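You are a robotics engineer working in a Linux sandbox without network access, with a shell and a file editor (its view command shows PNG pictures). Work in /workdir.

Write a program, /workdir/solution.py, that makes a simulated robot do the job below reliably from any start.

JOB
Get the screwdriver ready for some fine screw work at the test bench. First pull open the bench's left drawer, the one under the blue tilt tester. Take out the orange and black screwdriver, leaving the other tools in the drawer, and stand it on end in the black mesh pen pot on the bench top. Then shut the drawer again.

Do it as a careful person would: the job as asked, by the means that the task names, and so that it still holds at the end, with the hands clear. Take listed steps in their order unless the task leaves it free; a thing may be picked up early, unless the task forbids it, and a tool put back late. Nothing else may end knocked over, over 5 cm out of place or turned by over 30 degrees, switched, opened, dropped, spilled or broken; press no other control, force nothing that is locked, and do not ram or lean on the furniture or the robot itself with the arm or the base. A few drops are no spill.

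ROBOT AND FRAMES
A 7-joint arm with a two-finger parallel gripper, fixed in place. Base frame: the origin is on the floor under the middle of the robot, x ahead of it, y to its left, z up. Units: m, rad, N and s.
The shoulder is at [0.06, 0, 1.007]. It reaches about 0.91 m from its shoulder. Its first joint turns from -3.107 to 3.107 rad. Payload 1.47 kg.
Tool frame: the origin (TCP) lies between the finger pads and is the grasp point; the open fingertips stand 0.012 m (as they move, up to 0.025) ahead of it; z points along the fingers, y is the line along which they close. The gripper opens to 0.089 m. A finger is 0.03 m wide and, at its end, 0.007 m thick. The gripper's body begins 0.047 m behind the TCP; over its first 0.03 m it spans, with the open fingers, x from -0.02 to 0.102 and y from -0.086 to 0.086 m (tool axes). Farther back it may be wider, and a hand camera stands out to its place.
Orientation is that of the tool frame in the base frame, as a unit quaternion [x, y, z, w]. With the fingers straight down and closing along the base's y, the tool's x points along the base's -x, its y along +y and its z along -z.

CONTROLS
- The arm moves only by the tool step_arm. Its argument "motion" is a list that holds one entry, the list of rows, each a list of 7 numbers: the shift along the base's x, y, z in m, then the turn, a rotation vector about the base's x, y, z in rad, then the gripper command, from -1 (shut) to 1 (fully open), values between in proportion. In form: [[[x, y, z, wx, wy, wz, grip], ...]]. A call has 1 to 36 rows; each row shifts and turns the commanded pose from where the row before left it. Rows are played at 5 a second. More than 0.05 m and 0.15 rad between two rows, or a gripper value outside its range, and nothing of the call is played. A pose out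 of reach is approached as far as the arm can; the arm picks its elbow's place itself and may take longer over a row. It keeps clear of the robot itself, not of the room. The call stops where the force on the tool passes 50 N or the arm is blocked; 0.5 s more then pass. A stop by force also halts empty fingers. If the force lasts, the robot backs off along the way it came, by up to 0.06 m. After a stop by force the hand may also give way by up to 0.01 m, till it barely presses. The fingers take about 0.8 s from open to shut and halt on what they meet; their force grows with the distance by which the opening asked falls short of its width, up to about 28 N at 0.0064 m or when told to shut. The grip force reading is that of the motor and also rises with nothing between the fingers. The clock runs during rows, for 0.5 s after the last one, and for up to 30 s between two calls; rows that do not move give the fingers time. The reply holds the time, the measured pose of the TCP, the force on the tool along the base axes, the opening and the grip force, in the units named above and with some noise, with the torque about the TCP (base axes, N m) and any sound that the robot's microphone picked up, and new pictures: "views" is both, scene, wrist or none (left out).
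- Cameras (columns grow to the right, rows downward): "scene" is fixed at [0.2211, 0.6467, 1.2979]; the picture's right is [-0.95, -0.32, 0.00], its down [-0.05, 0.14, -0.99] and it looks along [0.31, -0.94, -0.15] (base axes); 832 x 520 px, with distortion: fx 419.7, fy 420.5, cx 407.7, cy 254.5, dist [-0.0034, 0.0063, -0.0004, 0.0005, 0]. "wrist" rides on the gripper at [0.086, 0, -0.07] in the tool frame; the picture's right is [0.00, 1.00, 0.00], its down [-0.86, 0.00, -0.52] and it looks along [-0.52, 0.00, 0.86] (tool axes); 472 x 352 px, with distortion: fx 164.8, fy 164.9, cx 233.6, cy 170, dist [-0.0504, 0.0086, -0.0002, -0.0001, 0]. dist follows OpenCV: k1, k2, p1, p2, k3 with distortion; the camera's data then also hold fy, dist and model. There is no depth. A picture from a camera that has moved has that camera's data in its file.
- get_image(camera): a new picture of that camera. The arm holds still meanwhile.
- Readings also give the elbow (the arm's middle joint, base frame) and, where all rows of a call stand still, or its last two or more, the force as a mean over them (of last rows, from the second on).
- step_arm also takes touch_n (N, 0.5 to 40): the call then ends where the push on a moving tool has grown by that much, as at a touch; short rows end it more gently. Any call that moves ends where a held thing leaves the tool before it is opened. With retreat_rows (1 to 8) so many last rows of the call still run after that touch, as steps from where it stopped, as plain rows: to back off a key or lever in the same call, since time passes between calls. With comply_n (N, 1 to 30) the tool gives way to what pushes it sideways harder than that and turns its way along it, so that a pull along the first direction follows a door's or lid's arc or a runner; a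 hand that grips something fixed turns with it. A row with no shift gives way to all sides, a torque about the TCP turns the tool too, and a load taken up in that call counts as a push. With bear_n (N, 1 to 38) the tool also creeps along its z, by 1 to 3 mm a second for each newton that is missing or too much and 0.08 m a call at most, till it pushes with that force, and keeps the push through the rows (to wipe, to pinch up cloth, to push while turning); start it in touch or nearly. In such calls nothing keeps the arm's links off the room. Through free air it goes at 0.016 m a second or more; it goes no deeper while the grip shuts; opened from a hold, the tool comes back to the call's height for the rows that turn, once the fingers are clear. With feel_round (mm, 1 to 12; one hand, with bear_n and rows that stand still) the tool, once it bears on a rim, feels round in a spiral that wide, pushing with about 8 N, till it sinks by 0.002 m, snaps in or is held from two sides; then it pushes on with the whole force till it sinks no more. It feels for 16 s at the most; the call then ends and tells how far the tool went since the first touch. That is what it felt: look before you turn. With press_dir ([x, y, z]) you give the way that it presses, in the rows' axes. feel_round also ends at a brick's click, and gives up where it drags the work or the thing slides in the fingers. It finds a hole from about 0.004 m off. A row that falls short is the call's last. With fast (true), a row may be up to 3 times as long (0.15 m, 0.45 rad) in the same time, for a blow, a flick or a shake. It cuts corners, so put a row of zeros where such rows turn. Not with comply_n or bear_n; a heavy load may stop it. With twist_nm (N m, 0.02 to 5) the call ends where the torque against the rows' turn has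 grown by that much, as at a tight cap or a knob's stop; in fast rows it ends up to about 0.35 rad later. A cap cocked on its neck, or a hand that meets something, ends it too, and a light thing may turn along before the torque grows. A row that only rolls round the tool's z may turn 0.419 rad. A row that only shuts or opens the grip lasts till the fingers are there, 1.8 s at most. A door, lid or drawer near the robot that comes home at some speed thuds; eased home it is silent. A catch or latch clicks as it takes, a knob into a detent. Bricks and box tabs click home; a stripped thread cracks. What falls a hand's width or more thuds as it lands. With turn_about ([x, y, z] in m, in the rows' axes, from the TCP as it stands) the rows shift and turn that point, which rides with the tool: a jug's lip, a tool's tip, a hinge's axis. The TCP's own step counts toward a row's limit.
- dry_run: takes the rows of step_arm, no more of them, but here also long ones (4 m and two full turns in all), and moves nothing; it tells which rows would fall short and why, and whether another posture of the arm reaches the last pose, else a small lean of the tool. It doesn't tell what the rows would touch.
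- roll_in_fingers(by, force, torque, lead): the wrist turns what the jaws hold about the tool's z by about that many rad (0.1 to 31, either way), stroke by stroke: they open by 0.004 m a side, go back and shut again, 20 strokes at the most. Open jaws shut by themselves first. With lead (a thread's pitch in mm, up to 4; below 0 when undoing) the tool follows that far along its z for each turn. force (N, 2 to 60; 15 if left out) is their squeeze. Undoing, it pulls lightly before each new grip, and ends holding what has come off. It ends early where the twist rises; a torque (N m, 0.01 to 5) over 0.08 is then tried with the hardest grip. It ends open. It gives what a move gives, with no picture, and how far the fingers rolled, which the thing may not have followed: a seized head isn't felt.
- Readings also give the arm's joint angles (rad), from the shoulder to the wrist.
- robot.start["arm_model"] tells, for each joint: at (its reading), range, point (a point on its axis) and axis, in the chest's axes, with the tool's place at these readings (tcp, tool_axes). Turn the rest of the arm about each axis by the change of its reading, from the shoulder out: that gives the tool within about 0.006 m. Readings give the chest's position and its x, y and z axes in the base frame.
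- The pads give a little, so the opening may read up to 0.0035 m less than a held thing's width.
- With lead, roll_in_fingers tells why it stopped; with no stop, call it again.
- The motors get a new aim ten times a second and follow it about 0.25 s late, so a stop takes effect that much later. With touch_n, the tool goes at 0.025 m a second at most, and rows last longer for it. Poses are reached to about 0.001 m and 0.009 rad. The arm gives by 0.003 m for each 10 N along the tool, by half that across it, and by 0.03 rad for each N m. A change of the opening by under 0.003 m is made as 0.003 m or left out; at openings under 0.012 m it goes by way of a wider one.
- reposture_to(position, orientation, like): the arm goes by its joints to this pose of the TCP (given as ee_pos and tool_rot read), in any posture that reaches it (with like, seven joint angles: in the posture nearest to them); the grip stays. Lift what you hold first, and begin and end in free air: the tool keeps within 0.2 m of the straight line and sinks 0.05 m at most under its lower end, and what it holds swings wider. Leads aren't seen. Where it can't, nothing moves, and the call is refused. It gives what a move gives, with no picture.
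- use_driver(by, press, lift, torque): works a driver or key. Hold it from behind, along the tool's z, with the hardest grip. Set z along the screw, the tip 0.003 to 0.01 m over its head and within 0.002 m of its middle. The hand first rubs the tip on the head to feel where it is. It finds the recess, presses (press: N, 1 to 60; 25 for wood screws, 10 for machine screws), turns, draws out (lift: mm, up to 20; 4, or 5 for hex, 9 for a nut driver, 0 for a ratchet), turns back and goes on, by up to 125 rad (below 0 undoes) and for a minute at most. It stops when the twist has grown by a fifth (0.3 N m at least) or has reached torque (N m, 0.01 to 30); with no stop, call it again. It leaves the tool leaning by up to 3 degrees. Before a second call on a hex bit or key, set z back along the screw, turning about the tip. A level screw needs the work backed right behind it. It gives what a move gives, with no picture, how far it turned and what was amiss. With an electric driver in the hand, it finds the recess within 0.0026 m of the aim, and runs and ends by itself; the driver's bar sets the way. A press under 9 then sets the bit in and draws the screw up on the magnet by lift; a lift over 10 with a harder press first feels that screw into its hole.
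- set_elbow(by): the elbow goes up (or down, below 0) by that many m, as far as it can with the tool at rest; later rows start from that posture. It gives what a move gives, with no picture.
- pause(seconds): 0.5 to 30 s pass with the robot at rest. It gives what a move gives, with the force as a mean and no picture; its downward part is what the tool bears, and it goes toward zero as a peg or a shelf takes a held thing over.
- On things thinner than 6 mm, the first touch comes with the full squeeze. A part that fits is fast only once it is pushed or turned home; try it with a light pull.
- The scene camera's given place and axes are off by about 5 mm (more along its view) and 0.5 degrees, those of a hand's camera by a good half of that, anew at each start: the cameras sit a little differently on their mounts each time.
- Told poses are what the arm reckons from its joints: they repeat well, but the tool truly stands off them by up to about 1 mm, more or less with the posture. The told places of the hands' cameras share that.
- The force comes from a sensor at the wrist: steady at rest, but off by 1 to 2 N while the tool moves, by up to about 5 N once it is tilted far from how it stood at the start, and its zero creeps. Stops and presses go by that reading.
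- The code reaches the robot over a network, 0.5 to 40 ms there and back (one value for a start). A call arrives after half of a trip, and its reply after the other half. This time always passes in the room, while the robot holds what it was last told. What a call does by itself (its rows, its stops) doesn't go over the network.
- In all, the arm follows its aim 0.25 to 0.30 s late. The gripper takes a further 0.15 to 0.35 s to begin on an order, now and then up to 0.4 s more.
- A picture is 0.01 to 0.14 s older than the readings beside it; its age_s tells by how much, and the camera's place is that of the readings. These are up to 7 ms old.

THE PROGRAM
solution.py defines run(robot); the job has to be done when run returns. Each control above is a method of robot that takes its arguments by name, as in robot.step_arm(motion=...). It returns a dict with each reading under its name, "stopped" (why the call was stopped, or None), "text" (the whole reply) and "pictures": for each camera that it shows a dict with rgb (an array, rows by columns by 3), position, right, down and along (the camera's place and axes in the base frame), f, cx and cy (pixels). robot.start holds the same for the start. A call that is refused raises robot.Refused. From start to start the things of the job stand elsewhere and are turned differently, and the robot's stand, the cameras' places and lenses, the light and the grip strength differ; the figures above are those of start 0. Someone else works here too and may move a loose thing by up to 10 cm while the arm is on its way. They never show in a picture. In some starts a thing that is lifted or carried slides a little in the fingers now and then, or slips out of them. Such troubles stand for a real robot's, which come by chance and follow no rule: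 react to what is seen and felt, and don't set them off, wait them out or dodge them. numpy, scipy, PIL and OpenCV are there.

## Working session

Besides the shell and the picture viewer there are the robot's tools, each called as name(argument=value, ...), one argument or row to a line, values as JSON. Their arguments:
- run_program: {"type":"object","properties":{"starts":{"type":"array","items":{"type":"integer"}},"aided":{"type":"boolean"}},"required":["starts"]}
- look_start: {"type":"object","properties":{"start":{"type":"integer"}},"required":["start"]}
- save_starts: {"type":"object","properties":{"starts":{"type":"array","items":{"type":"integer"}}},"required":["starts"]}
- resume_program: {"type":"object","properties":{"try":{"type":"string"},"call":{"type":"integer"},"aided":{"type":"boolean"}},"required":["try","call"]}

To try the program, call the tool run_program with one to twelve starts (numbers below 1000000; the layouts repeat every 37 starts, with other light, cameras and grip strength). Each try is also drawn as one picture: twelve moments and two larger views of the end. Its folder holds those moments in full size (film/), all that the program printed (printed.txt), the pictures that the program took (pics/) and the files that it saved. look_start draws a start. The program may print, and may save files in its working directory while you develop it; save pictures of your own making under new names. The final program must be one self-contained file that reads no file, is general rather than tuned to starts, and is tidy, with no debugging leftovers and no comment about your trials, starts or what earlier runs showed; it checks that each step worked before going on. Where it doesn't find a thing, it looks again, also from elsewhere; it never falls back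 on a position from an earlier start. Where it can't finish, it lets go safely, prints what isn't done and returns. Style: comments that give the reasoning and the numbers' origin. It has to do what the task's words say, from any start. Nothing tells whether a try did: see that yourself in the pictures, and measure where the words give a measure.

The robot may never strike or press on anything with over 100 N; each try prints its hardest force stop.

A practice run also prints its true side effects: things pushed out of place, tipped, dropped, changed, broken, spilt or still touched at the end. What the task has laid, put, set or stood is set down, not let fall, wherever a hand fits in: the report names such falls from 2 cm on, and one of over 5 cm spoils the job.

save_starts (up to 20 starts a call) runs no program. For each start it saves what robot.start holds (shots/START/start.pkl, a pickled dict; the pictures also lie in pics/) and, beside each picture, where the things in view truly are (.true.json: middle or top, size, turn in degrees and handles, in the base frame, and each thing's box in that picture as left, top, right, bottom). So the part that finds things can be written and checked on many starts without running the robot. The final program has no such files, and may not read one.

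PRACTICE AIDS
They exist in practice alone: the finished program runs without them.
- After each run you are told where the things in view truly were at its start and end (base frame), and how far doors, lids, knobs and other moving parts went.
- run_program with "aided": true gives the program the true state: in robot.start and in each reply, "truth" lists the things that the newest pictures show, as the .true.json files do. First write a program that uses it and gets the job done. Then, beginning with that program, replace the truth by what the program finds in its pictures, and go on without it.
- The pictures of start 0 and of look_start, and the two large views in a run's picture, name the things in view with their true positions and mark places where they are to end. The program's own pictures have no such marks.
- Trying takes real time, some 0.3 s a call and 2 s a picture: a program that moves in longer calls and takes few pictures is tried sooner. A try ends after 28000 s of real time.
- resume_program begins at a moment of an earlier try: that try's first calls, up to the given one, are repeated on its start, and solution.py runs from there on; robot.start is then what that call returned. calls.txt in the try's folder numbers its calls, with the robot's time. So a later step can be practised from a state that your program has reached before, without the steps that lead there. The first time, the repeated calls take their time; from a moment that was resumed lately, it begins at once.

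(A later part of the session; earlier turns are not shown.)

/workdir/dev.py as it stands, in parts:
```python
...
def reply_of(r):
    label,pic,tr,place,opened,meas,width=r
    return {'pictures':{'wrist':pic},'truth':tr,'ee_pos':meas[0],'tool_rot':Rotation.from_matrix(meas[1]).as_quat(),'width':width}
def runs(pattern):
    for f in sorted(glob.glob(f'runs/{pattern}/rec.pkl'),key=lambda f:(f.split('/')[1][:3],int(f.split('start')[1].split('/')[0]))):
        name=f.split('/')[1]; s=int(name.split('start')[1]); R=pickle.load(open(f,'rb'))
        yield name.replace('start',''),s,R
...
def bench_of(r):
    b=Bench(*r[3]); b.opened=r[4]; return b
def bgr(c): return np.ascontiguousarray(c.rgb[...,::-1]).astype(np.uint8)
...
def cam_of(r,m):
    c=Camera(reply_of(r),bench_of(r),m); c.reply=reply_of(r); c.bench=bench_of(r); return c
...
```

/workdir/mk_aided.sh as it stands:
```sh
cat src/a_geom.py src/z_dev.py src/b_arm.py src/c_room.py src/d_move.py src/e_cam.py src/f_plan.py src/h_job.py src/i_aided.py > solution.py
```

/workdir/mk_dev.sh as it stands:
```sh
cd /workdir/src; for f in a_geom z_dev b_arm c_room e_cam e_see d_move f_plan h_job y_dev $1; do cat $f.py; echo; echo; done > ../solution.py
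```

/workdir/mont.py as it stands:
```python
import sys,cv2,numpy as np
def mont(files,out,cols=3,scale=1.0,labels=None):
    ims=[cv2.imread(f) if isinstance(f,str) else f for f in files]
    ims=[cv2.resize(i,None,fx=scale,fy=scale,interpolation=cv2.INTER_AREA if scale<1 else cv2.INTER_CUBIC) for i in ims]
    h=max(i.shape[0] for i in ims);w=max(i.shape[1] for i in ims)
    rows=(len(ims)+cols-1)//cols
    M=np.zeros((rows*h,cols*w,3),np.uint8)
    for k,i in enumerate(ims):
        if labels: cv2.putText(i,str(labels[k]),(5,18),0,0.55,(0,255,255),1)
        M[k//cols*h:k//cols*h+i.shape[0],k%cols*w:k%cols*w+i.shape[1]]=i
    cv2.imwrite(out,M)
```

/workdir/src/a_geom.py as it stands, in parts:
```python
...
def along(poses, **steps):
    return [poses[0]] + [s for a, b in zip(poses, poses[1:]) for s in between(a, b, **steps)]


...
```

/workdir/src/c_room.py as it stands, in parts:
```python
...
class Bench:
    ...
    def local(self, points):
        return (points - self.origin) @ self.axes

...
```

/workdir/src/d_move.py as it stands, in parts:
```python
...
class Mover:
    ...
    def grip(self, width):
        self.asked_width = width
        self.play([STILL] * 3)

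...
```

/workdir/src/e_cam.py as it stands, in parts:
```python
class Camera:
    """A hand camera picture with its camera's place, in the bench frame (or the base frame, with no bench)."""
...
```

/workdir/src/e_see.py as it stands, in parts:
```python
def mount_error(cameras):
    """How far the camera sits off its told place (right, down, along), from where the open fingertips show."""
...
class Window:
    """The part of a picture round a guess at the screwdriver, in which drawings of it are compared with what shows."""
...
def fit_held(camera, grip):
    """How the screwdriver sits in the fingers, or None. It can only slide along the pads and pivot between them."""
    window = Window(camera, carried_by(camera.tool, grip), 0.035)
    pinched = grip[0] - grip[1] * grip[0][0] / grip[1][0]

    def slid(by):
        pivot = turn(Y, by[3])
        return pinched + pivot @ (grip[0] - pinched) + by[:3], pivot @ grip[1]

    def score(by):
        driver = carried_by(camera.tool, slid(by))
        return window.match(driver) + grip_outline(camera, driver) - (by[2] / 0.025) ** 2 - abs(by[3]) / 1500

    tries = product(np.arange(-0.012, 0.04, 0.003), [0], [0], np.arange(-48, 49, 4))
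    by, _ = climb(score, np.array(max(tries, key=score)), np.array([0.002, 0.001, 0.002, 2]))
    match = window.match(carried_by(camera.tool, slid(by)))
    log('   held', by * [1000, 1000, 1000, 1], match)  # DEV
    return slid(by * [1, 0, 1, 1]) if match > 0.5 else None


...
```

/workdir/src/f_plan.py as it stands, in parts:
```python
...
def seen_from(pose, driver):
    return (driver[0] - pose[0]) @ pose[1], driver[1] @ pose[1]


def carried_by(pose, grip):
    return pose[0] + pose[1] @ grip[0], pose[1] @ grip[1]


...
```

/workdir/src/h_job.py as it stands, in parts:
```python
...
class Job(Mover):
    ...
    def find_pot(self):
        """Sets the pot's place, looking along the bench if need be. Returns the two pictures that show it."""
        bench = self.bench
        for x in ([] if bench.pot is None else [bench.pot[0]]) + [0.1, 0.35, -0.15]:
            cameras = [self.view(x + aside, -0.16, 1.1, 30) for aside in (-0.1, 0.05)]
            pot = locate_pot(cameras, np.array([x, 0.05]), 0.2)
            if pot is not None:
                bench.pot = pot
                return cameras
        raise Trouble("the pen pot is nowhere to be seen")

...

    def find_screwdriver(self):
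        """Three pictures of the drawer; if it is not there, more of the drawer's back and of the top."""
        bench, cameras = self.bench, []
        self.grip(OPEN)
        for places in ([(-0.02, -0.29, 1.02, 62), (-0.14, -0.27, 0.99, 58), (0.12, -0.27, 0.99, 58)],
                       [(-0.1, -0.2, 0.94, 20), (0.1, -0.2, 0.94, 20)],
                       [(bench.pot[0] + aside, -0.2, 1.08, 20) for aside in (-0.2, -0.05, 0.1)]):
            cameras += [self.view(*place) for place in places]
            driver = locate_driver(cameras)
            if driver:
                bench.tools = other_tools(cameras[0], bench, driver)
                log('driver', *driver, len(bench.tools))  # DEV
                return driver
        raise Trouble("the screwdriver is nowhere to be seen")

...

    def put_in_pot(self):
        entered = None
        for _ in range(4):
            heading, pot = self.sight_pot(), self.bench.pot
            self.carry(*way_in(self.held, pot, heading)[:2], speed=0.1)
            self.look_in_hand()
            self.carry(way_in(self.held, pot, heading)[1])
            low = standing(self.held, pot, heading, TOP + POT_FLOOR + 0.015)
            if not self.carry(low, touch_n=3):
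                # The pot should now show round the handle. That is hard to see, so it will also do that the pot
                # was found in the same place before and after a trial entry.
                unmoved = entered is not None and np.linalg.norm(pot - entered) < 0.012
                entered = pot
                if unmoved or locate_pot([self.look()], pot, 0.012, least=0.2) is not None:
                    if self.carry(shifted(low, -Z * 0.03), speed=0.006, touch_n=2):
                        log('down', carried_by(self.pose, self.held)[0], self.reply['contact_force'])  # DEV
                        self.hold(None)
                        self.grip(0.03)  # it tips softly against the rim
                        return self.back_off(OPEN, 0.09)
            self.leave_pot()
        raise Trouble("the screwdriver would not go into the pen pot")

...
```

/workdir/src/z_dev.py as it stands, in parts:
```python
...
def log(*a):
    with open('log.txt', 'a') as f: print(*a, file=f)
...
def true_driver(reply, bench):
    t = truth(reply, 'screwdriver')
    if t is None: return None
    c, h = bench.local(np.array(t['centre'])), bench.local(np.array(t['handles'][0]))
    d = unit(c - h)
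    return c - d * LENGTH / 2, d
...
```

View /workdir/runs/016_start30/film.png

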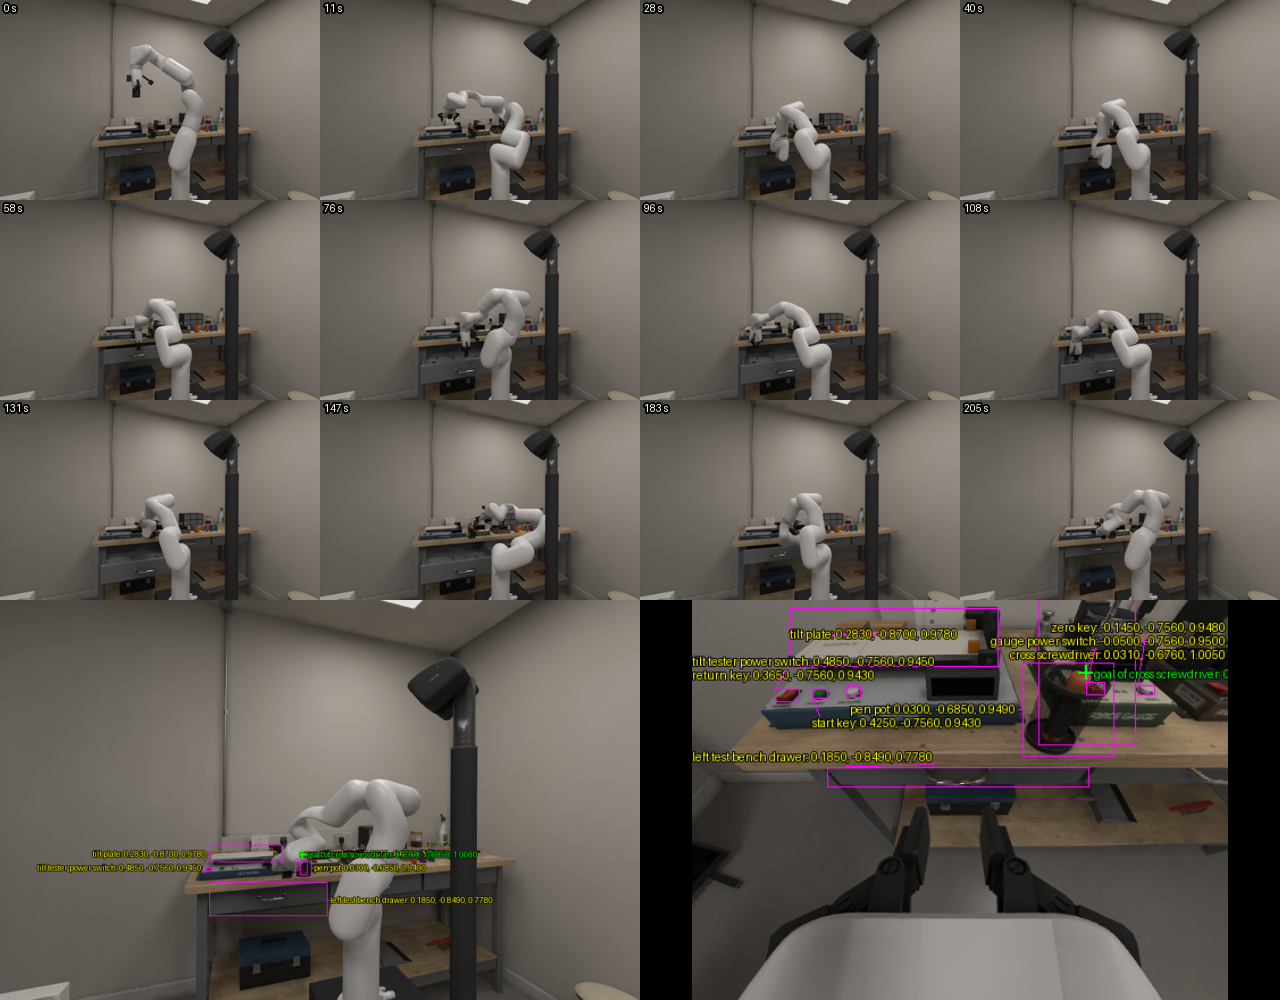

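```bash
cd /workdir; python - <<'EOF'
from dev import *
L=[];N=[]
for name,s,R in runs('016_*'):
    m=mount_error([Camera(reply_of(r)) for r in R[1:3]])
    for r in R:
        if r[0] in('look_in_hand/sight_pot','put_in_pot'):
            c=cam_of(r,m); L.append(bgr(c)); N.append(name+r[0])
            if 'sight' in r[0]:
                o=c.orange; im=np.dstack([np.isnan(o)*120,np.nan_to_num(o)*255,np.nan_to_num(o)*255]).astype(np.uint8); L.append(im);N.append('')
mont(L,'v/m.png',3,1,N)
EOF
grep -h held runs/016*/log.txt
```

```text
   held [-0.08   1.037 -0.357 -0.21 ] 0.9756594613503033
   held [ 1.875  0.56  -1.123 -0.724] 0.6863731617573297
   held [ 0.209  0.732 -0.057 -0.159] 0.8997278367759263
   held [-0.965  1.236  1.081  0.848] 0.9662120055083535
   held [ 1.836  1.319 -1.026 -0.443] 0.6269030641559256
   held [-1.242  1.142 -0.536 -0.816] 0.9071750445276816
   held [-0.41   1.298 -4.356 -2.835] 0.9647423362613574
   held [1.2   2.14  1.27  0.928] 0.9283152612514309
   held [-0.793  2.16   2.46   1.298] 0.932910409905664
```

View /workdir/v/m.png

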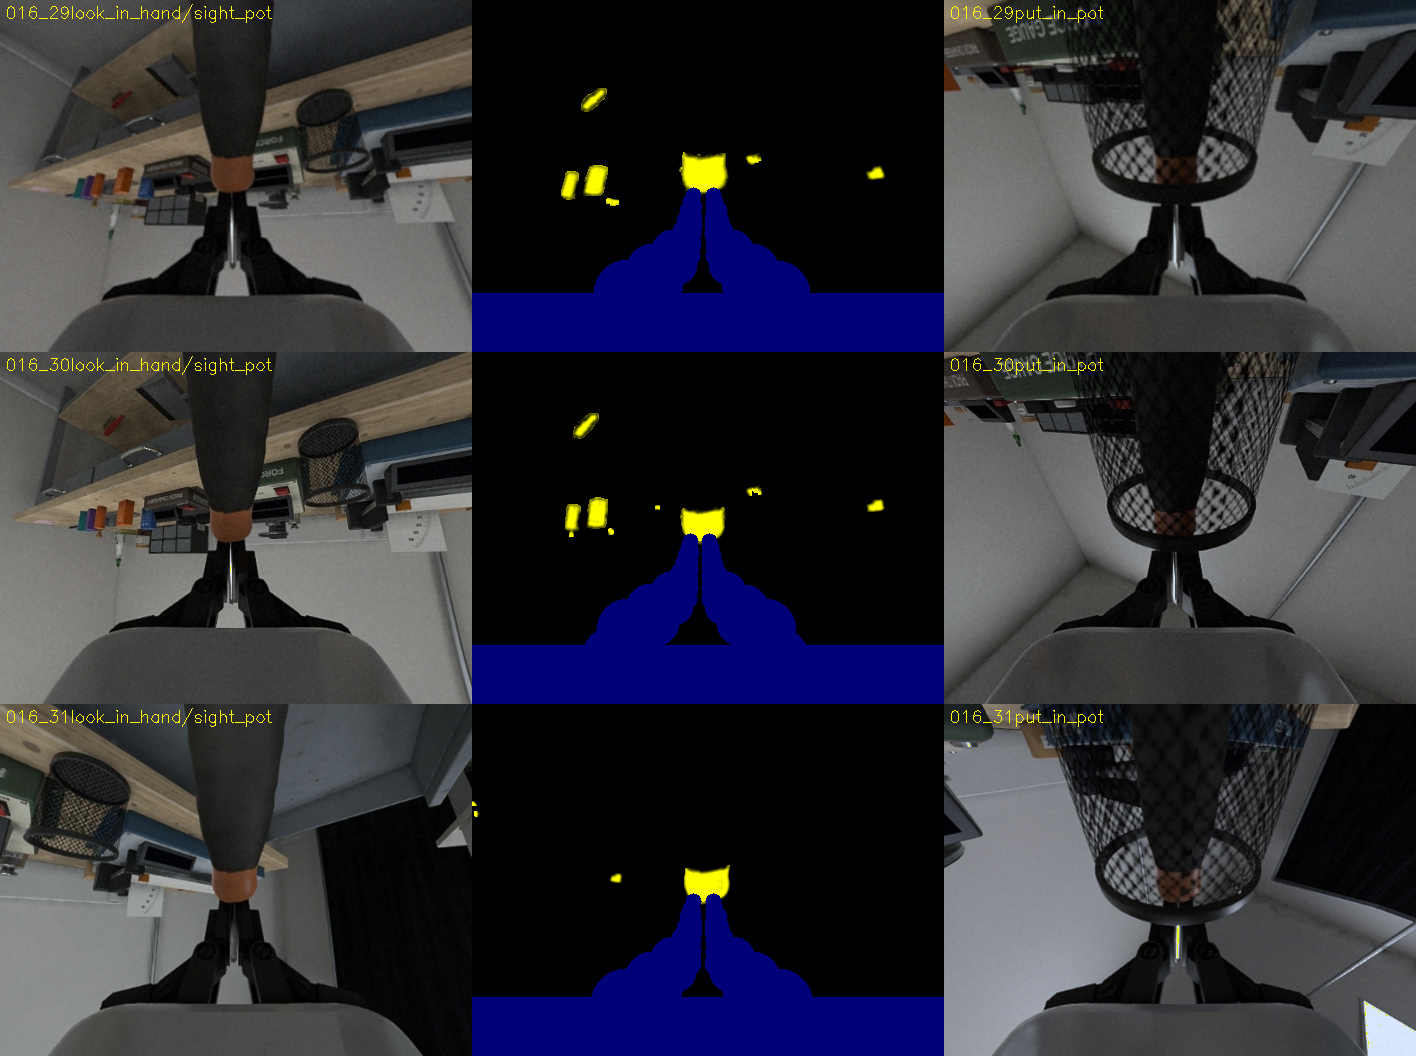

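```bash
cd /workdir; python - <<'EOF'
def sub(f,a,b):
    s=open(f).read(); assert s.count(a)==1,(f,a,s.count(a)); open(f,'w').write(s.replace(a,b))
sub('src/e_see.py','''    match = window.match(carried_by(camera.tool, slid(by)))
''','''    driver = carried_by(camera.tool, slid(by))
    match = Window(camera, driver, 0).match(driver)
''')
sub('src/h_job.py','for aside in (-0.1, 0.05)]','for aside in (-0.05, -0.18)]')
EOF
cat > src/x_drop.py <<'EOF'
_carry = Job.carry
DROP = {'rng': None, 'left': 3, 'at': None, 'n': 0}
def carry(self, *poses, **options):
    D = DROP
    if D['rng'] is None: D['rng'] = np.random.default_rng(int(self.robot.start['pictures']['wrist']['rgb'].sum()))
    who = sys._getframe(1).f_code.co_name
    if who == 'pick': D['at'] = D['rng'].choice(['pick', 'sight_pot', 'sight_pot', 'put_in_pot']) if D['left'] else None
    if who == D['at']:
        D['at'] = None; D['left'] -= 1
        path = along([self.pose, *poses]); k = D['rng'].integers(max(1, len(path) // 4), len(path) - (2 if who == 'put_in_pot' else 0))
        _carry(self, *path[1:k + 1]); log('TESTDROP', who, k, len(path), *carried_by(self.pose, self.held))
        self.grip(0.02); self.grip(0)
        return _carry(self, self.pose)
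    return _carry(self, *poses, **options)
Job.carry = carry
EOF
sh mk_dev.sh x_drop
cat > sumlog.sh <<'EOF'
for d in runs/$1*; do echo "== $d"; grep -h '!!!\|touched\|TESTDROP\|LOST\|^driver\|^shift\|^pick\|^down\|refused\|CPU' $d/log.txt | sed 's/np.float64//g; s/array//g; s/\([0-9]\.[0-9]\{4\}\)[0-9]*/\1/g; s/  */ /g' | cut -c1-${2:-150}; grep -v '^$' $d/printed.txt | head -3; done
EOF
```

```text
(no output)
```

run_program(
  starts=[32,33,34,35,36,1],
  aided=true,
)

```text
start 32: the program ran to its end; ended at 536 s after 294 calls; force stops 0; side effects: screwdriver was dropped, not set down; picture: runs/017_start32/film.png
truly, at the start (base frame, m): left test bench drawer middle [0.185, -0.899, 0.778], slid to 0.0 (shut 0.0, open 0.415); pen pot middle [0.03, -0.735, 0.949], turned -90.0 degrees
truly, at the end (base frame, m): left test bench drawer middle [0.185, -0.899, 0.778], slid to -0.0 (shut 0.0, open 0.415); pen pot middle [0.03, -0.735, 0.949], turned -90.0 degrees; return key middle [0.365, -0.806, 0.943], slid to -0.0 (shut 0.0, open 0.005); gauge power switch middle [-0.05, -0.806, 0.95], turned to -7.0 degrees (shut -7.0, open 7.0); start key middle [0.425, -0.806, 0.943], slid to -0.0 (shut 0.0, open 0.005); tilt plate middle [0.283, -0.92, 0.978], turned to -0.0 degrees (shut 0.0, open 45.0); tilt tester power switch middle [0.485, -0.806, 0.945], turned to -7.0 degrees (shut -7.0, open 7.0); zero key middle [-0.145, -0.806, 0.948], slid to -0.0 (shut 0.0, open 0.005)
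truly, parts that move: left test bench drawer slides from 0 (shut) to 415 (open) mm: 0 at the start, 0 to 415 on the way, -0 at the end; return key slides from 0 (shut) to 5 (open) mm: -0 at the start, -0 to -0 on the way, -0 at the end; start key slides from 0 (shut) to 5 (open) mm: -0 at the start, -0 to -0 on the way, -0 at the end; tilt tester power switch turns from -7 (shut) to 7 (open) degrees: -7 at the start, -7 to -7 on the way, -7 at the end; tilt plate turns from 0 (shut) to 45 (open) degrees: -0 at the start, -0 to -0 on the way, -0 at the end; gauge power switch turns from -7 (shut) to 7 (open) degrees: -7 at the start, -7 to -7 on the way, -7 at the end; zero key slides from 0 (shut) to 5 (open) mm: -0 at the start, -0 to -0 on the way, -0 at the end; gauge pad slides from 0 (shut) to 20 (open) mm: -0 at the start, -0 to -0 on the way, -0 at the end
Not done: the screwdriver does not stand in the pen pot: the arm has no clear way to the screwdriver.

start 33: the program ran to its end; ended at 532 s after 272 calls; force stops 0; side effects: none; picture: runs/017_start33/film.png
truly, at the start (base frame, m): left test bench drawer middle [0.135, -0.849, 0.778], slid to 0.0 (shut 0.0, open 0.415); pen pot middle [-0.02, -0.685, 0.949], turned -90.0 degrees
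truly, at the end (base frame, m): left test bench drawer middle [0.135, -0.849, 0.778], slid to 0.0 (shut 0.0, open 0.415); pen pot middle [-0.02, -0.685, 0.949], turned -90.0 degrees; return key middle [0.315, -0.756, 0.943], slid to -0.0 (shut 0.0, open 0.005); gauge power switch middle [-0.1, -0.756, 0.95], turned to -7.0 degrees (shut -7.0, open 7.0); start key middle [0.375, -0.756, 0.943], slid to -0.0 (shut 0.0, open 0.005); tilt plate middle [0.233, -0.87, 0.978], turned to -0.0 degrees (shut 0.0, open 45.0); tilt tester power switch middle [0.435, -0.756, 0.945], turned to -7.0 degrees (shut -7.0, open 7.0); zero key middle [-0.195, -0.756, 0.948], slid to -0.0 (shut 0.0, open 0.005)
truly, parts that move: left test bench drawer slides from 0 (shut) to 415 (open) mm: 0 at the start, 0 to 414.6 on the way, 0 at the end; return key slides from 0 (shut) to 5 (open) mm: -0 at the start, -0 to -0 on the way, -0 at the end; start key slides from 0 (shut) to 5 (open) mm: -0 at the start, -0 to -0 on the way, -0 at the end; tilt tester power switch turns from -7 (shut) to 7 (open) degrees: -7 at the start, -7 to -7 on the way, -7 at the end; tilt plate turns from 0 (shut) to 45 (open) degrees: -0 at the start, -0 to -0 on the way, -0 at the end; gauge power switch turns from -7 (shut) to 7 (open) degrees: -7 at the start, -7 to -7 on the way, -7 at the end; zero key slides from 0 (shut) to 5 (open) mm: -0 at the start, -0 to -0 on the way, -0 at the end; gauge pad slides from 0 (shut) to 20 (open) mm: -0 at the start, -0 to -0 on the way, -0 at the end
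Not done: the screwdriver does not stand in the pen pot: the arm has no clear way to the screwdriver.

start 34: the program ran to its end; ended at 731 s after 388 calls; force stops 0; side effects: hex key was pushed out of place; screwdriver was dropped, not set down; picture: runs/017_start34/film.png
truly, at the start (base frame, m): left test bench drawer middle [0.235, -0.849, 0.778], slid to 0.0 (shut 0.0, open 0.415); pen pot middle [0.08, -0.685, 0.949], turned -90.0 degrees
truly, at the end (base frame, m): left test bench drawer middle [0.235, -0.849, 0.778], slid to 0.0 (shut 0.0, open 0.415); pen pot middle [0.08, -0.685, 0.949], turned -90.0 degrees; return key middle [0.415, -0.756, 0.943], slid to -0.0 (shut 0.0, open 0.005); gauge power switch middle [0.0, -0.756, 0.95], turned to -7.0 degrees (shut -7.0, open 7.0); start key middle [0.475, -0.756, 0.943], slid to -0.0 (shut 0.0, open 0.005); tilt plate middle [0.333, -0.87, 0.978], turned to -0.0 degrees (shut 0.0, open 45.0); tilt tester power switch middle [0.535, -0.756, 0.945], turned to -7.0 degrees (shut -7.0, open 7.0); zero key middle [-0.095, -0.756, 0.948], slid to -0.0 (shut 0.0, open 0.005)
truly, parts that move: left test bench drawer slides from 0 (shut) to 415 (open) mm: 0 at the start, 0 to 415 on the way, 0 at the end; return key slides from 0 (shut) to 5 (open) mm: -0 at the start, -0 to -0 on the way, -0 at the end; start key slides from 0 (shut) to 5 (open) mm: -0 at the start, -0 to -0 on the way, -0 at the end; tilt tester power switch turns from -7 (shut) to 7 (open) degrees: -7 at the start, -7 to -7 on the way, -7 at the end; tilt plate turns from 0 (shut) to 45 (open) degrees: -0 at the start, -0 to -0 on the way, -0 at the end; gauge power switch turns from -7 (shut) to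 7 (open) degrees: -7 at the start, -7 to -7 on the way, -7 at the end; zero key slides from 0 (shut) to 5 (open) mm: -0 at the start, -0 to -0 on the way, -0 at the end; gauge pad slides from 0 (shut) to 20 (open) mm: -0 at the start, -0 to -0 on the way, -0 at the end
Not done: the screwdriver does not stand in the pen pot: the screwdriver slipped out of the fingers.

start 35: the program ran to its end; ended at 433 s after 225 calls; force stops 0; side effects: screwdriver was dropped, not set down; picture: runs/017_start35/film.png
truly, at the start (base frame, m): left test bench drawer middle [0.235, -0.849, 0.778], slid to 0.0 (shut 0.0, open 0.415); pen pot middle [0.08, -0.685, 0.949], turned -90.0 degrees
truly, at the end (base frame, m): left test bench drawer middle [0.235, -0.849, 0.778], slid to -0.0 (shut 0.0, open 0.415); cross screwdriver middle [0.085, -0.68, 1.005], turned 34.0 degrees; pen pot middle [0.08, -0.685, 0.949], turned -90.0 degrees; return key middle [0.415, -0.756, 0.943], slid to -0.0 (shut 0.0, open 0.005); gauge power switch middle [0.0, -0.756, 0.95], turned to -7.0 degrees (shut -7.0, open 7.0); start key middle [0.475, -0.756, 0.943], slid to -0.0 (shut 0.0, open 0.005); tilt plate middle [0.333, -0.87, 0.978], turned to -0.0 degrees (shut 0.0, open 45.0); tilt tester power switch middle [0.535, -0.756, 0.945], turned to -7.0 degrees (shut -7.0, open 7.0); zero key middle [-0.095, -0.756, 0.948], slid to -0.0 (shut 0.0, open 0.005)
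truly, parts that move: left test bench drawer slides from 0 (shut) to 415 (open) mm: 0 at the start, 0 to 415 on the way, -0 at the end; return key slides from 0 (shut) to 5 (open) mm: -0 at the start, -0 to -0 on the way, -0 at the end; start key slides from 0 (shut) to 5 (open) mm: -0 at the start, -0 to -0 on the way, -0 at the end; tilt tester power switch turns from -7 (shut) to 7 (open) degrees: -7 at the start, -7 to -7 on the way, -7 at the end; tilt plate turns from 0 (shut) to 45 (open) degrees: -0 at the start, -0 to -0 on the way, -0 at the end; gauge power switch turns from -7 (shut) to 7 (open) degrees: -7 at the start, -7 to -7 on the way, -7 at the end; zero key slides from 0 (shut) to 5 (open) mm: -0 at the start, -0 to -0 on the way, -0 at the end; gauge pad slides from 0 (shut) to 20 (open) mm: -0 at the start, -0 to -0 on the way, -0 at the end

start 36: the program ran to its end; ended at 717 s after 371 calls; force stops 0; side effects: screwdriver was dropped, not set down; picture: runs/017_start36/film.png
truly, at the start (base frame, m): left test bench drawer middle [0.135, -0.899, 0.778], slid to 0.0 (shut 0.0, open 0.415); pen pot middle [-0.02, -0.735, 0.949], turned -90.0 degrees
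truly, at the end (base frame, m): left test bench drawer middle [0.135, -0.899, 0.778], slid to -0.0 (shut 0.0, open 0.415); pen pot middle [-0.02, -0.735, 0.949], turned -90.0 degrees; return key middle [0.315, -0.806, 0.943], slid to -0.0 (shut 0.0, open 0.005); start key middle [0.375, -0.806, 0.943], slid to -0.0 (shut 0.0, open 0.005); gauge power switch middle [-0.1, -0.806, 0.95], turned to -7.0 degrees (shut -7.0, open 7.0); tilt plate middle [0.233, -0.92, 0.978], turned to -0.0 degrees (shut 0.0, open 45.0); tilt tester power switch middle [0.435, -0.806, 0.945], turned to -7.0 degrees (shut -7.0, open 7.0); zero key middle [-0.195, -0.806, 0.948], slid to -0.0 (shut 0.0, open 0.005)
truly, parts that move: left test bench drawer slides from 0 (shut) to 415 (open) mm: 0 at the start, 0 to 415 on the way, -0 at the end; return key slides from 0 (shut) to 5 (open) mm: -0 at the start, -0 to -0 on the way, -0 at the end; start key slides from 0 (shut) to 5 (open) mm: -0 at the start, -0 to -0 on the way, -0 at the end; tilt tester power switch turns from -7 (shut) to 7 (open) degrees: -7 at the start, -7 to -7 on the way, -7 at the end; tilt plate turns from 0 (shut) to 45 (open) degrees: -0 at the start, -0 to -0 on the way, -0 at the end; gauge power switch turns from -7 (shut) to 7 (open) degrees: -7 at the start, -7 to -7 on the way, -7 at the end; zero key slides from 0 (shut) to 5 (open) mm: -0 at the start, -0 to -0 on the way, -0 at the end; gauge pad slides from 0 (shut) to 20 (open) mm: -0 at the start, -0 to -0 on the way, -0 at the end
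Not done: the screwdriver does not stand in the pen pot: the screwdriver is not where it was.

start 1: the program ran to its end; ended at 531 s after 279 calls; force stops 0; side effects: hex key was pushed out of place; screwdriver was dropped, not set down; picture: runs/017_start1/film.png
truly, at the start (base frame, m): left test bench drawer middle [0.185, -0.849, 0.778], slid to 0.0 (shut 0.0, open 0.415); pen pot middle [0.03, -0.685, 0.949], turned -90.0 degrees
truly, at the end (base frame, m): left test bench drawer middle [0.185, -0.849, 0.778], slid to 0.0 (shut 0.0, open 0.415); cross screwdriver middle [0.025, -0.679, 1.005], turned 133.0 degrees; pen pot middle [0.03, -0.685, 0.949], turned -90.0 degrees; return key middle [0.365, -0.756, 0.943], slid to -0.0 (shut 0.0, open 0.005); gauge power switch middle [-0.05, -0.756, 0.95], turned to -7.0 degrees (shut -7.0, open 7.0); start key middle [0.425, -0.756, 0.943], slid to -0.0 (shut 0.0, open 0.005); tilt plate middle [0.283, -0.87, 0.978], turned to -0.0 degrees (shut 0.0, open 45.0); tilt tester power switch middle [0.485, -0.756, 0.945], turned to -7.0 degrees (shut -7.0, open 7.0); zero key middle [-0.145, -0.756, 0.948], slid to -0.0 (shut 0.0, open 0.005)
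truly, parts that move: left test bench drawer slides from 0 (shut) to 415 (open) mm: 0 at the start, 0 to 415 on the way, 0 at the end; return key slides from 0 (shut) to 5 (open) mm: -0 at the start, -0 to -0 on the way, -0 at the end; start key slides from 0 (shut) to 5 (open) mm: -0 at the start, -0 to -0 on the way, -0 at the end; tilt tester power switch turns from -7 (shut) to 7 (open) degrees: -7 at the start, -7 to -7 on the way, -7 at the end; tilt plate turns from 0 (shut) to 45 (open) degrees: -0 at the start, -0 to -0 on the way, -0 at the end; gauge power switch turns from -7 (shut) to 7 (open) degrees: -7 at the start, -7 to -7 on the way, -7 at the end; zero key slides from 0 (shut) to 5 (open) mm: -0 at the start, -0 to -0 on the way, -0 at the end; gauge pad slides from 0 (shut) to 20 (open) mm: -0 at the start, -0 to -0 on the way, -0 at the end
```

```bash
cd /workdir; for s in 32 33 34 36 1; do sh sumlog.sh 017_start$s 135 | awk '!s[substr($0,1,20)]++' | head -24; done
```

```text
== runs/017_start32
driver [-0.226 -0.337 0.764] [ 0.599 0.798 -0.056] 195
pick (([ 0.123, -0. , 0.017]), ([-1., -0., -0.])) (0.02, 0.006, (0.0079), (0.0296)) [-0.034 -0.045 -0.998]
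LOST stopped in row 7: the held thing left the tool; the commanded pose is now the measured one
!!! the screwdriver slipped out of the fingers
driver [-0.155 -0.235 0.764] [ 0.581 0.812 -0.056] 200
TESTDROP sight_pot 9 16 [ 0.02 -0.224 0.977] [0.639 0.676 0.367]
LOST None
driver [ 0.041 -0.194 0.764] [ 0.696 0.716 -0.056] 191
touched short by 0.0014 0.0079 [-0.6, 0.0, -0.6]
driver [ 0.263 -0.215 0.764] [ 0.043 0.998 -0.056] 196
!!! the arm has no clear way to the screwdriver
driver [ 0.264 -0.215 0.764] [ 0.034 0.998 -0.056] 202
CPU 71.1904
Not done: the screwdriver does not stand in the pen pot: the arm has no clear way to the screwdriver.
== runs/017_start33
driver [-0.236 -0.326 0.764] [ 0.25 0.967 -0.056] 142
pick (([ 0.123, -0. , 0.017]), ([-1., 0., -0.])) (0.02, 0.006, (0.0079), (0.0205)) [-0.014 -0.054 -0.998]
touched short by 0.0008 0.0079 [-0.1, 0.0, 0.0]
TESTDROP put_in_pot 9 14 [ 0.157 -0.065 1.019] [-0.006 -0.001 1. ]
LOST None
!!! the screwdriver slipped out of the fingers
driver [ 0.153 -0.063 0.844] [-0.031 -0.03 -0.999] 138
!!! the arm has no clear way to the screwdriver
driver [ 0.154 -0.064 0.843] [-0.029 -0.029 -0.999] 170
CPU 94.5002
Not done: the screwdriver does not stand in the pen pot: the arm has no clear way to the screwdriver.
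== runs/017_start34
refused it found no way there; nothing moved
driver [-0.247 -0.278 0.764] [ 0.994 -0.091 -0.056] 162
pick (([ 0.123, -0. , 0.017]), ([-1., -0., -0.])) (0.02, 0.006, (0.0079), (0.0102)) [-0.056 0.005 -0.998]
LOST stopped in row 7: the held thing left the tool; the commanded pose is now the measured one
!!! the screwdriver slipped out of the fingers
driver [-0.214 -0.275 0.764] [ 0.996 -0.064 -0.056] 165
pick (([0.123, 0. , 0.017]), ([-1., 0., -0.])) (0.02, 0.006, (0.0079), (0.0160)) [-0.056 0.004 -0.998]
driver [-0.168 -0.309 0.764] [ 0.993 -0.1 -0.056] 167
shift (([ 0.123, -0. , 0.021]), ([-1., 0., 0.])) (0.015, 0.006, (0.0039), (0.0085)) [-0.088 -0.351 -0.932] [ 0.066 0.069 -0. ]
driver [-0.101 -0.237 0.764] [ 0.993 -0.108 -0.056] 165
TESTDROP sight_pot 6 17 [-0.004 -0.241 0.964] [0.925 0.312 0.219]
LOST None
driver [ 0.013 -0.233 0.764] [ 0.947 0.315 -0.056] 126
shift (([-0.06 , -0. , 0.013]), ([ 1., 0., -0.])) (0.042, 0.031, (0.0109), (0.0520)) [-0.053 -0.018 -0.998] [-0.085 -0.024 -0. ]
driver [-0.066 -0.258 0.764] [ 0.944 0.326 -0.056] 171
driver [ 0.042 -0.178 0.764] [ 0.917 0.395 -0.056] 148
shift (([-0.06 , 0. , 0.013]), ([ 1., -0., -0.])) (0.042, 0.031, (0.0109), (0.0520)) [-0.051 -0.022 -0.998] [-0.036 0.012 -0. ]
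driver [ 0.011 -0.163 0.764] [ 0.933 0.357 -0.056] 144
TESTDROP sight_pot 4 13 [ 0.068 -0.187 0.96 ] [0.812 0.544 0.211]
driver [ 0.054 -0.095 0.764] [ 0.972 0.229 -0.056] 173
shift (([-0.035, -0. , 0.013]), ([1., 0., 0.])) (0.044, 0.033, (0.0099), (0.0145)) [-0.082 0.106 -0.991] [-0.13 -0.025 -0. ]
driver [-0.074 -0.105 0.764] [ 0.98 -0.19 -0.056] 169
driver [-0.07 -0.105 0.764] [ 0.974 -0.221 -0.056] 168
== runs/017_start36
driver [-0.016 -0.097 0.764] [-0.997 0.046 -0.056] 186
pick (([ 0.123, -0. , 0.017]), ([-1., 0., -0.])) (0.02, 0.006, (0.0079), (0.0148)) [ 0.056 -0.003 -0.998]
TESTDROP pick 6 9 [-0.02 -0.105 0.885] [-0.997 0.047 -0.056]
LOST None
!!! the screwdriver slipped out of the fingers
driver [-0.028 -0.113 0.764] [-0.993 0.102 -0.056] 196
TESTDROP put_in_pot 4 14 [ 0.158 -0.148 0.991] [-0.353 0.306 0.884]
driver [ 0.128 -0.126 0.764] [-0.809 0.585 -0.056] 184
shift (([ 0.035, -0. , 0.01 ]), ([-1., -0., 0.])) (0.044, 0.033, (0.0129), (0.0235)) [ 0.045 -0.033 -0.998] [-0.02 -0.059 0. ]
driver [ 0.105 -0.187 0.764] [-0.797 0.601 -0.056] 187
!!! the pen pot cannot be seen or reached
driver [ 0.103 -0.19 0.764] [-0.789 0.612 -0.056] 184
pick (([0.123, 0. , 0.017]), ([-1., 0., -0.])) (0.02, 0.006, (0.0079), (0.0379)) [ 0.044 -0.034 -0.998]
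driver [ 0.103 -0.131 0.764] [-0.732 0.679 -0.056] 193
driver [ 0.096 -0.196 0.764] [-0.719 0.692 -0.056] 186
TESTDROP sight_pot 9 11 [ 0.105 -0.208 0.986] [-0.375 0.718 0.586]
driver [ 0.051 -0.185 0.764] [-0.279 0.959 -0.056] 190
shift (([-0.035, -0. , 0.01 ]), ([ 1., 0., -0.])) (0.044, 0.033, (0.0129), (0.0186)) [ 0.016 -0.054 -0.998] [ 0.027 -0.038 0. ]
driver [ 0.052 -0.184 0.764] [-0.292 0.955 -0.056] 184
shift (([-0.035, 0. , 0.01 ]), ([ 1., -0., -0.])) (0.044, 0.033, (0.0129), (0.0184)) [ 0.016 -0.053 -0.998] [ 0.028 -0.038 0. ]
driver [ 0.053 -0.184 0.764] [-0.296 0.953 -0.056] 188
CPU 110.8908
Not done: the screwdriver does not stand in the pen pot: the screwdriver is not where it was.
== runs/017_start1
driver [-0.101 -0.09 0.764] [-0.82 0.57 -0.056] 189
shift (([ 0.036, 0. , -0.006]), ([-0.866, -0. , 0.5 ])) (0.044, 0.033, (0.0089), (0.0180)) [-0.37 0.257 -0.893] [ 0.009 -0.093 0. ]
touched short by 0.0017 0.0089 [-0.2, 0.3, 0.3]
driver [-0.09 -0.182 0.764] [-0.826 0.561 -0.056] 184
pick (([ 0.123, -0. , 0.017]), ([-1., 0., -0.])) (0.02, 0.006, (0.0079), (0.0356)) [ 0.046 -0.031 -0.998]
TESTDROP sight_pot 9 14 [ 0.042 -0.208 0.978] [-0.528 0.729 0.435]
LOST None
!!! the screwdriver slipped out of the fingers
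driver [ 0.02 -0.176 0.764] [-0.617 0.785 -0.056] 186
LOST stopped in row 5: the held thing left the tool; the commanded pose is now the measured one
driver [ 0.01 -0.182 0.764] [-0.572 0.818 -0.056] 188
pick (([0.123, 0. , 0.02 ]), ([-1., -0., 0.])) (0.02, 0.006, (0.0049), (0.0184)) [ 0.229 0.094 -0.969]
TESTDROP sight_pot 5 10 [ 0.059 -0.232 0.975] [-0.494 0.81 0.317]
driver [ 0.049 -0.201 0.764] [-0.507 0.86 -0.056] 165
driver [ 0.057 -0.227 0.764] [-0.571 0.819 -0.056] 191
TESTDROP pick 3 9 [ 0.059 -0.237 0.82 ] [-0.565 0.823 -0.056]
driver [ 0.058 -0.231 0.764] [-0.577 0.815 -0.056] 189
down [0.16 0.014 0.904] [-0.7, 0.4, 0.1]
CPU 45.4874
```

```bash
cd /workdir; f() { grep '!!!\|touched\|TESTDROP\|LOST\|^shift\|^pick\|^pinch s\|look_in_hand\|held\|heading' runs/017_start$1/log.txt | sed 's/np.float64//g; s/array//g; s/\([0-9]\.[0-9]\{4\}\)[0-9]*/\1/g; s/  */ /g; s/ pot .*//; s/look_in_hand//; s/the held thing.*//' | cut -c1-135; }; f 34 | head -64; echo; f 36 | sed -n '18,22p;46,52p'; grep 'close\|!!!' runs/017_start36/log.txt | tail -5
```

```text
pick (([ 0.123, -0. , 0.017]), ([-1., -0., -0.])) (0.02, 0.006, (0.0079), (0.0102)) [-0.056 0.005 -0.998]
pinch screwdriver 0.0059 [-0.2, 0.7, 0.2]
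LOST stopped in row 7: 
!!! the screwdriver slipped out of the fingers
pick (([0.123, 0. , 0.017]), ([-1., 0., -0.])) (0.02, 0.006, (0.0079), (0.0160)) [-0.056 0.004 -0.998]
!!! the screwdriver is not where it was
shift (([ 0.123, -0. , 0.021]), ([-1., 0., 0.])) (0.015, 0.006, (0.0039), (0.0085)) [-0.088 -0.351 -0.932] [ 0.066 0.069 -0. ]
pinch screwdriver 0.0063 [-0.2, 0.0, -0.3]
pick (([0.123, 0. , 0.017]), ([-1., 0., 0.])) (0.02, 0.006, (0.0079), (0.0486)) [-0.056 0.006 -0.998]
pinch screwdriver 0.0059 [0.2, 0.9, 0.0]
SNAP 29 /pick t 249.8 drv [-0.097 -0.239 0.926] [ 0.995 -0.102 0.018] inhand [ 0.121 -0.001 0.02 ] [-0.997 0.007 -0.078]
 held [-0.023 1.236 0.045 -0.279] 0.9751
heading -25
TESTDROP sight_pot 6 17 [-0.004 -0.241 0.964] [0.925 0.312 0.219]
LOST None
!!! the screwdriver slipped out of the fingers
shift (([-0.06 , -0. , 0.013]), ([ 1., 0., -0.])) (0.042, 0.031, (0.0109), (0.0520)) [-0.053 -0.018 -0.998] [-0.085 -0.024 -0. ]
pinch screwdriver 0.0337 [0.1, 0.0, -0.1]
pick (([0.123, 0. , 0.017]), ([-1., -0., -0.])) (0.02, 0.006, (0.0079), (0.0515)) [-0.053 -0.018 -0.998]
pinch screwdriver 0.0059 [0.1, 0.6, 0.0]
SNAP 42 /pick t 351.9 drv [-0.065 -0.255 0.928] [0.947 0.321 0. ] inhand [0.121 0.001 0.018] [-0.998 -0.012 -0.055]
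 held [ 0.164 2.486 0.145 -0.087] 0.9640
heading -25
LOST stopped in row 8: 
!!! the screwdriver slipped out of the fingers
shift (([-0.06 , 0. , 0.013]), ([ 1., -0., -0.])) (0.042, 0.031, (0.0109), (0.0520)) [-0.051 -0.022 -0.998] [-0.036 0.012 -0. ]
pinch screwdriver 0.0337 [0.7, -0.5, 0.1]
pick (([0.123, 0. , 0.017]), ([-1., -0., -0.])) (0.02, 0.006, (0.0079), (0.0394)) [-0.052 -0.02 -0.998]
pinch screwdriver 0.0059 [0.2, 0.4, -0.2]
SNAP 55 /pick t 450.8 drv [ 0.012 -0.161 0.93 ] [ 0.944 0.326 -0.054] inhand [0.123 0.001 0.018] [-1. -0.023 -0.003]
 held [ 0.884 1.959 -0.68 -1.575] 0.9598
heading -25
TESTDROP sight_pot 4 13 [ 0.068 -0.187 0.96 ] [0.812 0.544 0.211]
LOST None
!!! the screwdriver slipped out of the fingers
shift (([-0.035, -0. , 0.013]), ([1., 0., 0.])) (0.044, 0.033, (0.0099), (0.0145)) [-0.082 0.106 -0.991] [-0.13 -0.025 -0. ]
pinch screwdriver 0.0343 [0.9, -0.1, 0.6]
pick (([ 0.123, -0. , 0.017]), ([-1., -0., -0.])) (0.02, 0.006, (0.0079), (0.0515)) [-0.055 0.011 -0.998]
pinch screwdriver 0.0059 [0.7, 0.5, -0.5]
LOST stopped in row 5: 
!!! the screwdriver slipped out of the fingers
pick (([0.123, 0. , 0.017]), ([-1., 0., -0.])) (0.02, 0.006, (0.0079), (0.0515)) [-0.055 0.012 -0.998]
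pinch screwdriver 0.0059 [0.7, 0.3, -0.1]
SNAP 75 /pick t 597.0 drv [-0.067 -0.103 0.928] [ 0.97 -0.242 0. ] inhand [0.121 0.001 0.018] [-0.998 -0.021 -0.052]
 held [-0.195 1.84 0.081 -0.172] 0.9663
heading -25
TESTDROP sight_pot 9 17 [ 0.063 -0.179 0.978] [0.822 0.438 0.365]
LOST None
!!! the screwdriver slipped out of the fingers
pick (([ 0.123, -0. , 0.017]), ([-1., 0., -0.])) (0.02, 0.006, (0.0079), (0.0209)) [-0.05 -0.025 -0.998]
pinch screwdriver 0.0059 [0.4, 0.2, -0.4]
LOST stopped in row 6: 
!!! the screwdriver slipped out of the fingers

pick (([ 0.123, -0. , 0.017]), ([-1., -0., -0.])) (0.02, 0.006, (0.0079), (0.0358)) [ 0.045 -0.034 -0.998]
pinch screwdriver 0.006 [0.3, 0.0, 0.0]
SNAP 31 /pick t 273.2 drv [ 0.101 -0.193 0.926] [-0.795 0.606 0.018] inhand [ 0.124 -0.001 0.017] [-0.998 0.015 -0.054]
 held [ 8.414 0.357 0.125 12.289] 0.7393
!!! the pen
   close [ 0.052 -0.188  0.764] [-0.282  0.95  -0.134] 0.9618108671203571
   close [ 0.052 -0.189  0.763] [-0.286  0.954 -0.085] 0.9652928513813298
!!! the screwdriver is not where it was
   close [ 0.051 -0.187  0.764] [-0.286  0.955 -0.085] 0.9610792254005746
   close [ 0.051 -0.188  0.764] [-0.283  0.954 -0.096] 0.9699962196006614
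```

```bash
cd /workdir; cat > finds.py <<'EOF'
from dev import *
L=[];N=[]
for pat in sys.argv[1:]:
  for name,s,R in runs(pat):
    prev=None;k=0
    for i,r in enumerate(R):
        if r[0]=='find_screwdriver' and prev!='find_screwdriver':
            L.append(bgr(Camera(reply_of(r)))[10:220,90:390].copy()); N.append('%s %d'%(name,i)); k+=1
        prev=r[0]
mont(L[:24],'v/m.png',6,0.85,N)
EOF
python finds.py 017_start34 017_start1
```

```text
(no output)
```

View /workdir/v/m.png

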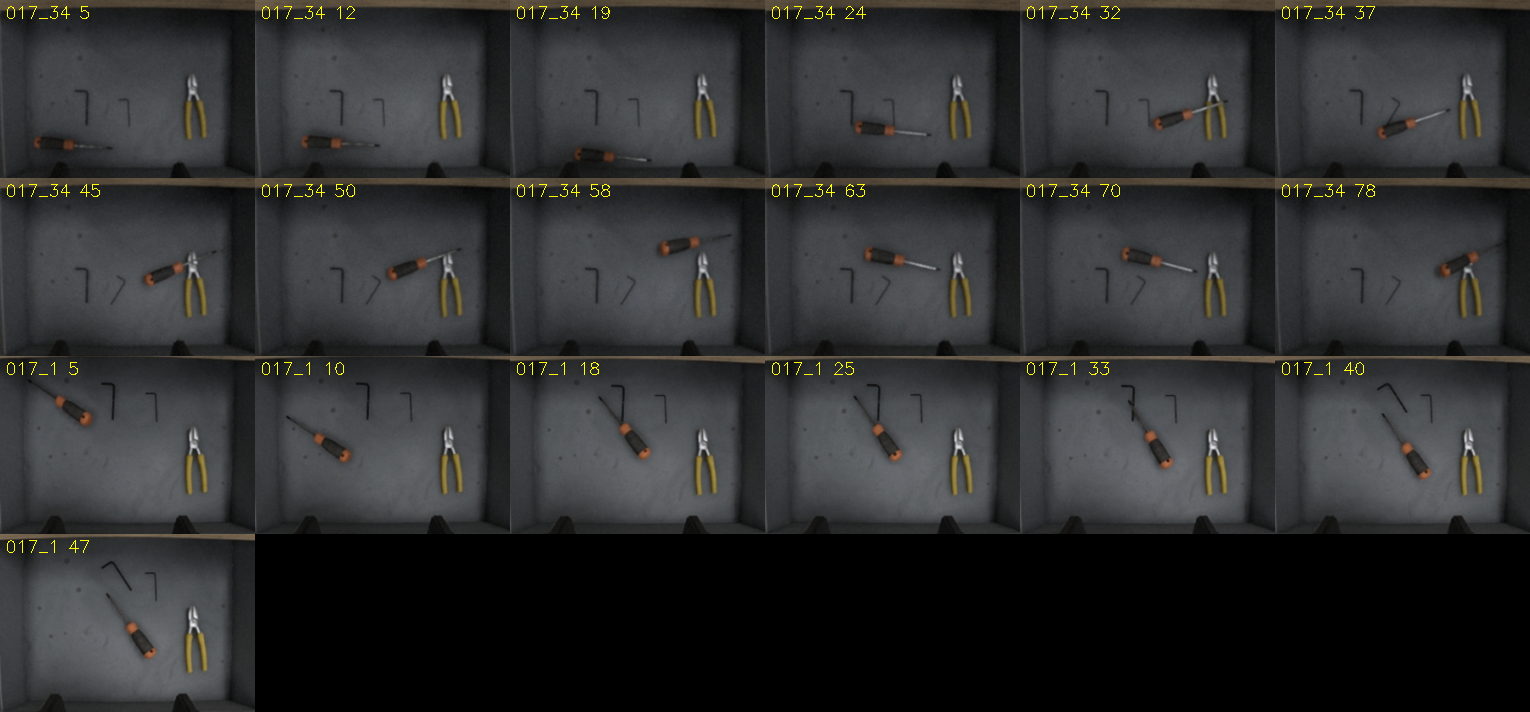

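```bash
cd /workdir; cat > t25.py <<'EOF'
from dev import *
for name,s,R in runs('01[4567]_*'):
    out=[]; ref=None
    for i,r in enumerate(R):
        if r[3] is None or not r[2]: continue
        b=bench_of(r); rep=reply_of(r); t=true_driver(rep,b)
        if t is None: continue
        tool=b.local(r[5][0]), b.axes.T@r[5][1]
        if r[0] in('pre','take'): last=t; ref=None
        if 0.004<r[6]<0.008:
            g=seen_from(tool,t); p=g[0]-g[1]*g[0][0]/g[1][0]
            v=np.array([g[0][0]*1000,p[2]*1000,np.degrees(np.arcsin(g[1][2]))])
            out.append(('|' if ref is None else '')+'%.0f,%.0f,%.0f'%tuple(v)); ref=v
    print(name,' '.join(out))
EOF
python t25.py | cut -c1-200
```

```text
014_7 |124,14,-10 123,14,-10 125,14,-10 125,13,-11 125,13,-11 125,14,-10
014_9 |124,14,-10 124,14,-10 123,13,-11 123,14,-10 123,14,-10 123,14,-10
014_13 |124,17,0 |123,14,-10 122,13,-11 123,15,-10 123,13,-11 123,13,-11 124,14,-10
014_14 |124,22,3 |124,15,-9 125,15,-10 124,15,-9 125,15,-10 124,15,-10 125,16,-9
014_17 |124,14,-10 |124,13,-10
014_18 |124,14,-10 |125,15,-10 125,13,-11 125,13,-11 125,14,-11 125,15,-10 125,15,-10
015_17 |124,14,-10 125,14,-10 125,13,-11 125,14,-10 125,14,-10 124,14,-11
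015_19 |125,15,-10 125,14,-10 125,13,-11 125,13,-11 124,13,-11 124,13,-11
015_20 |124,15,-10 124,15,-10 123,14,-11 123,14,-12 123,13,-12 124,13,-12
015_21 |124,12,0 124,12,-1 124,11,-1 124,11,-1 124,12,-0 124,12,-0
015_22 |124,15,-10 124,13,-11 125,14,-10
015_23 |123,14,-11 123,15,-11 123,15,-11 124,14,-11 123,14,-11 123,14,-11
015_24 |-124,16,1 |124,15,-10 123,13,-11 123,14,-11 123,15,-11 124,14,-11 123,15,-11
015_25 |124,15,-10 124,14,-11 124,14,-10 125,13,-11 124,13,-10 125,14,-10
015_26 |124,13,-11 124,14,-11 125,13,-13 125,13,-13 124,14,-12 124,12,-13
015_28 |123,12,0 123,12,0 124,11,-2 124,12,-1 124,11,-1 124,11,-1
016_29 |125,11,-4 125,11,-3 126,12,-3 125,11,-4
016_30 |124,11,3 124,11,4 125,11,3 125,12,4
016_31 |124,13,4 123,12,4 124,11,3 124,12,4
017_1 |124,11,-4 |125,15,-3 |124,11,-3 124,12,-2 124,12,-2 124,11,-3
017_32 |125,11,-4 |125,12,-1
017_33 |122,11,-4 123,12,-3
017_34 |121,10,-4 |121,12,-3 |123,17,-0 |121,11,-3
017_35 |122,10,-3 |121,13,-4 |121,11,-3 121,11,-3 120,11,-4 121,11,-3
017_36 |122,11,-3 123,11,-3 |124,11,-3 |122,11,-4
```

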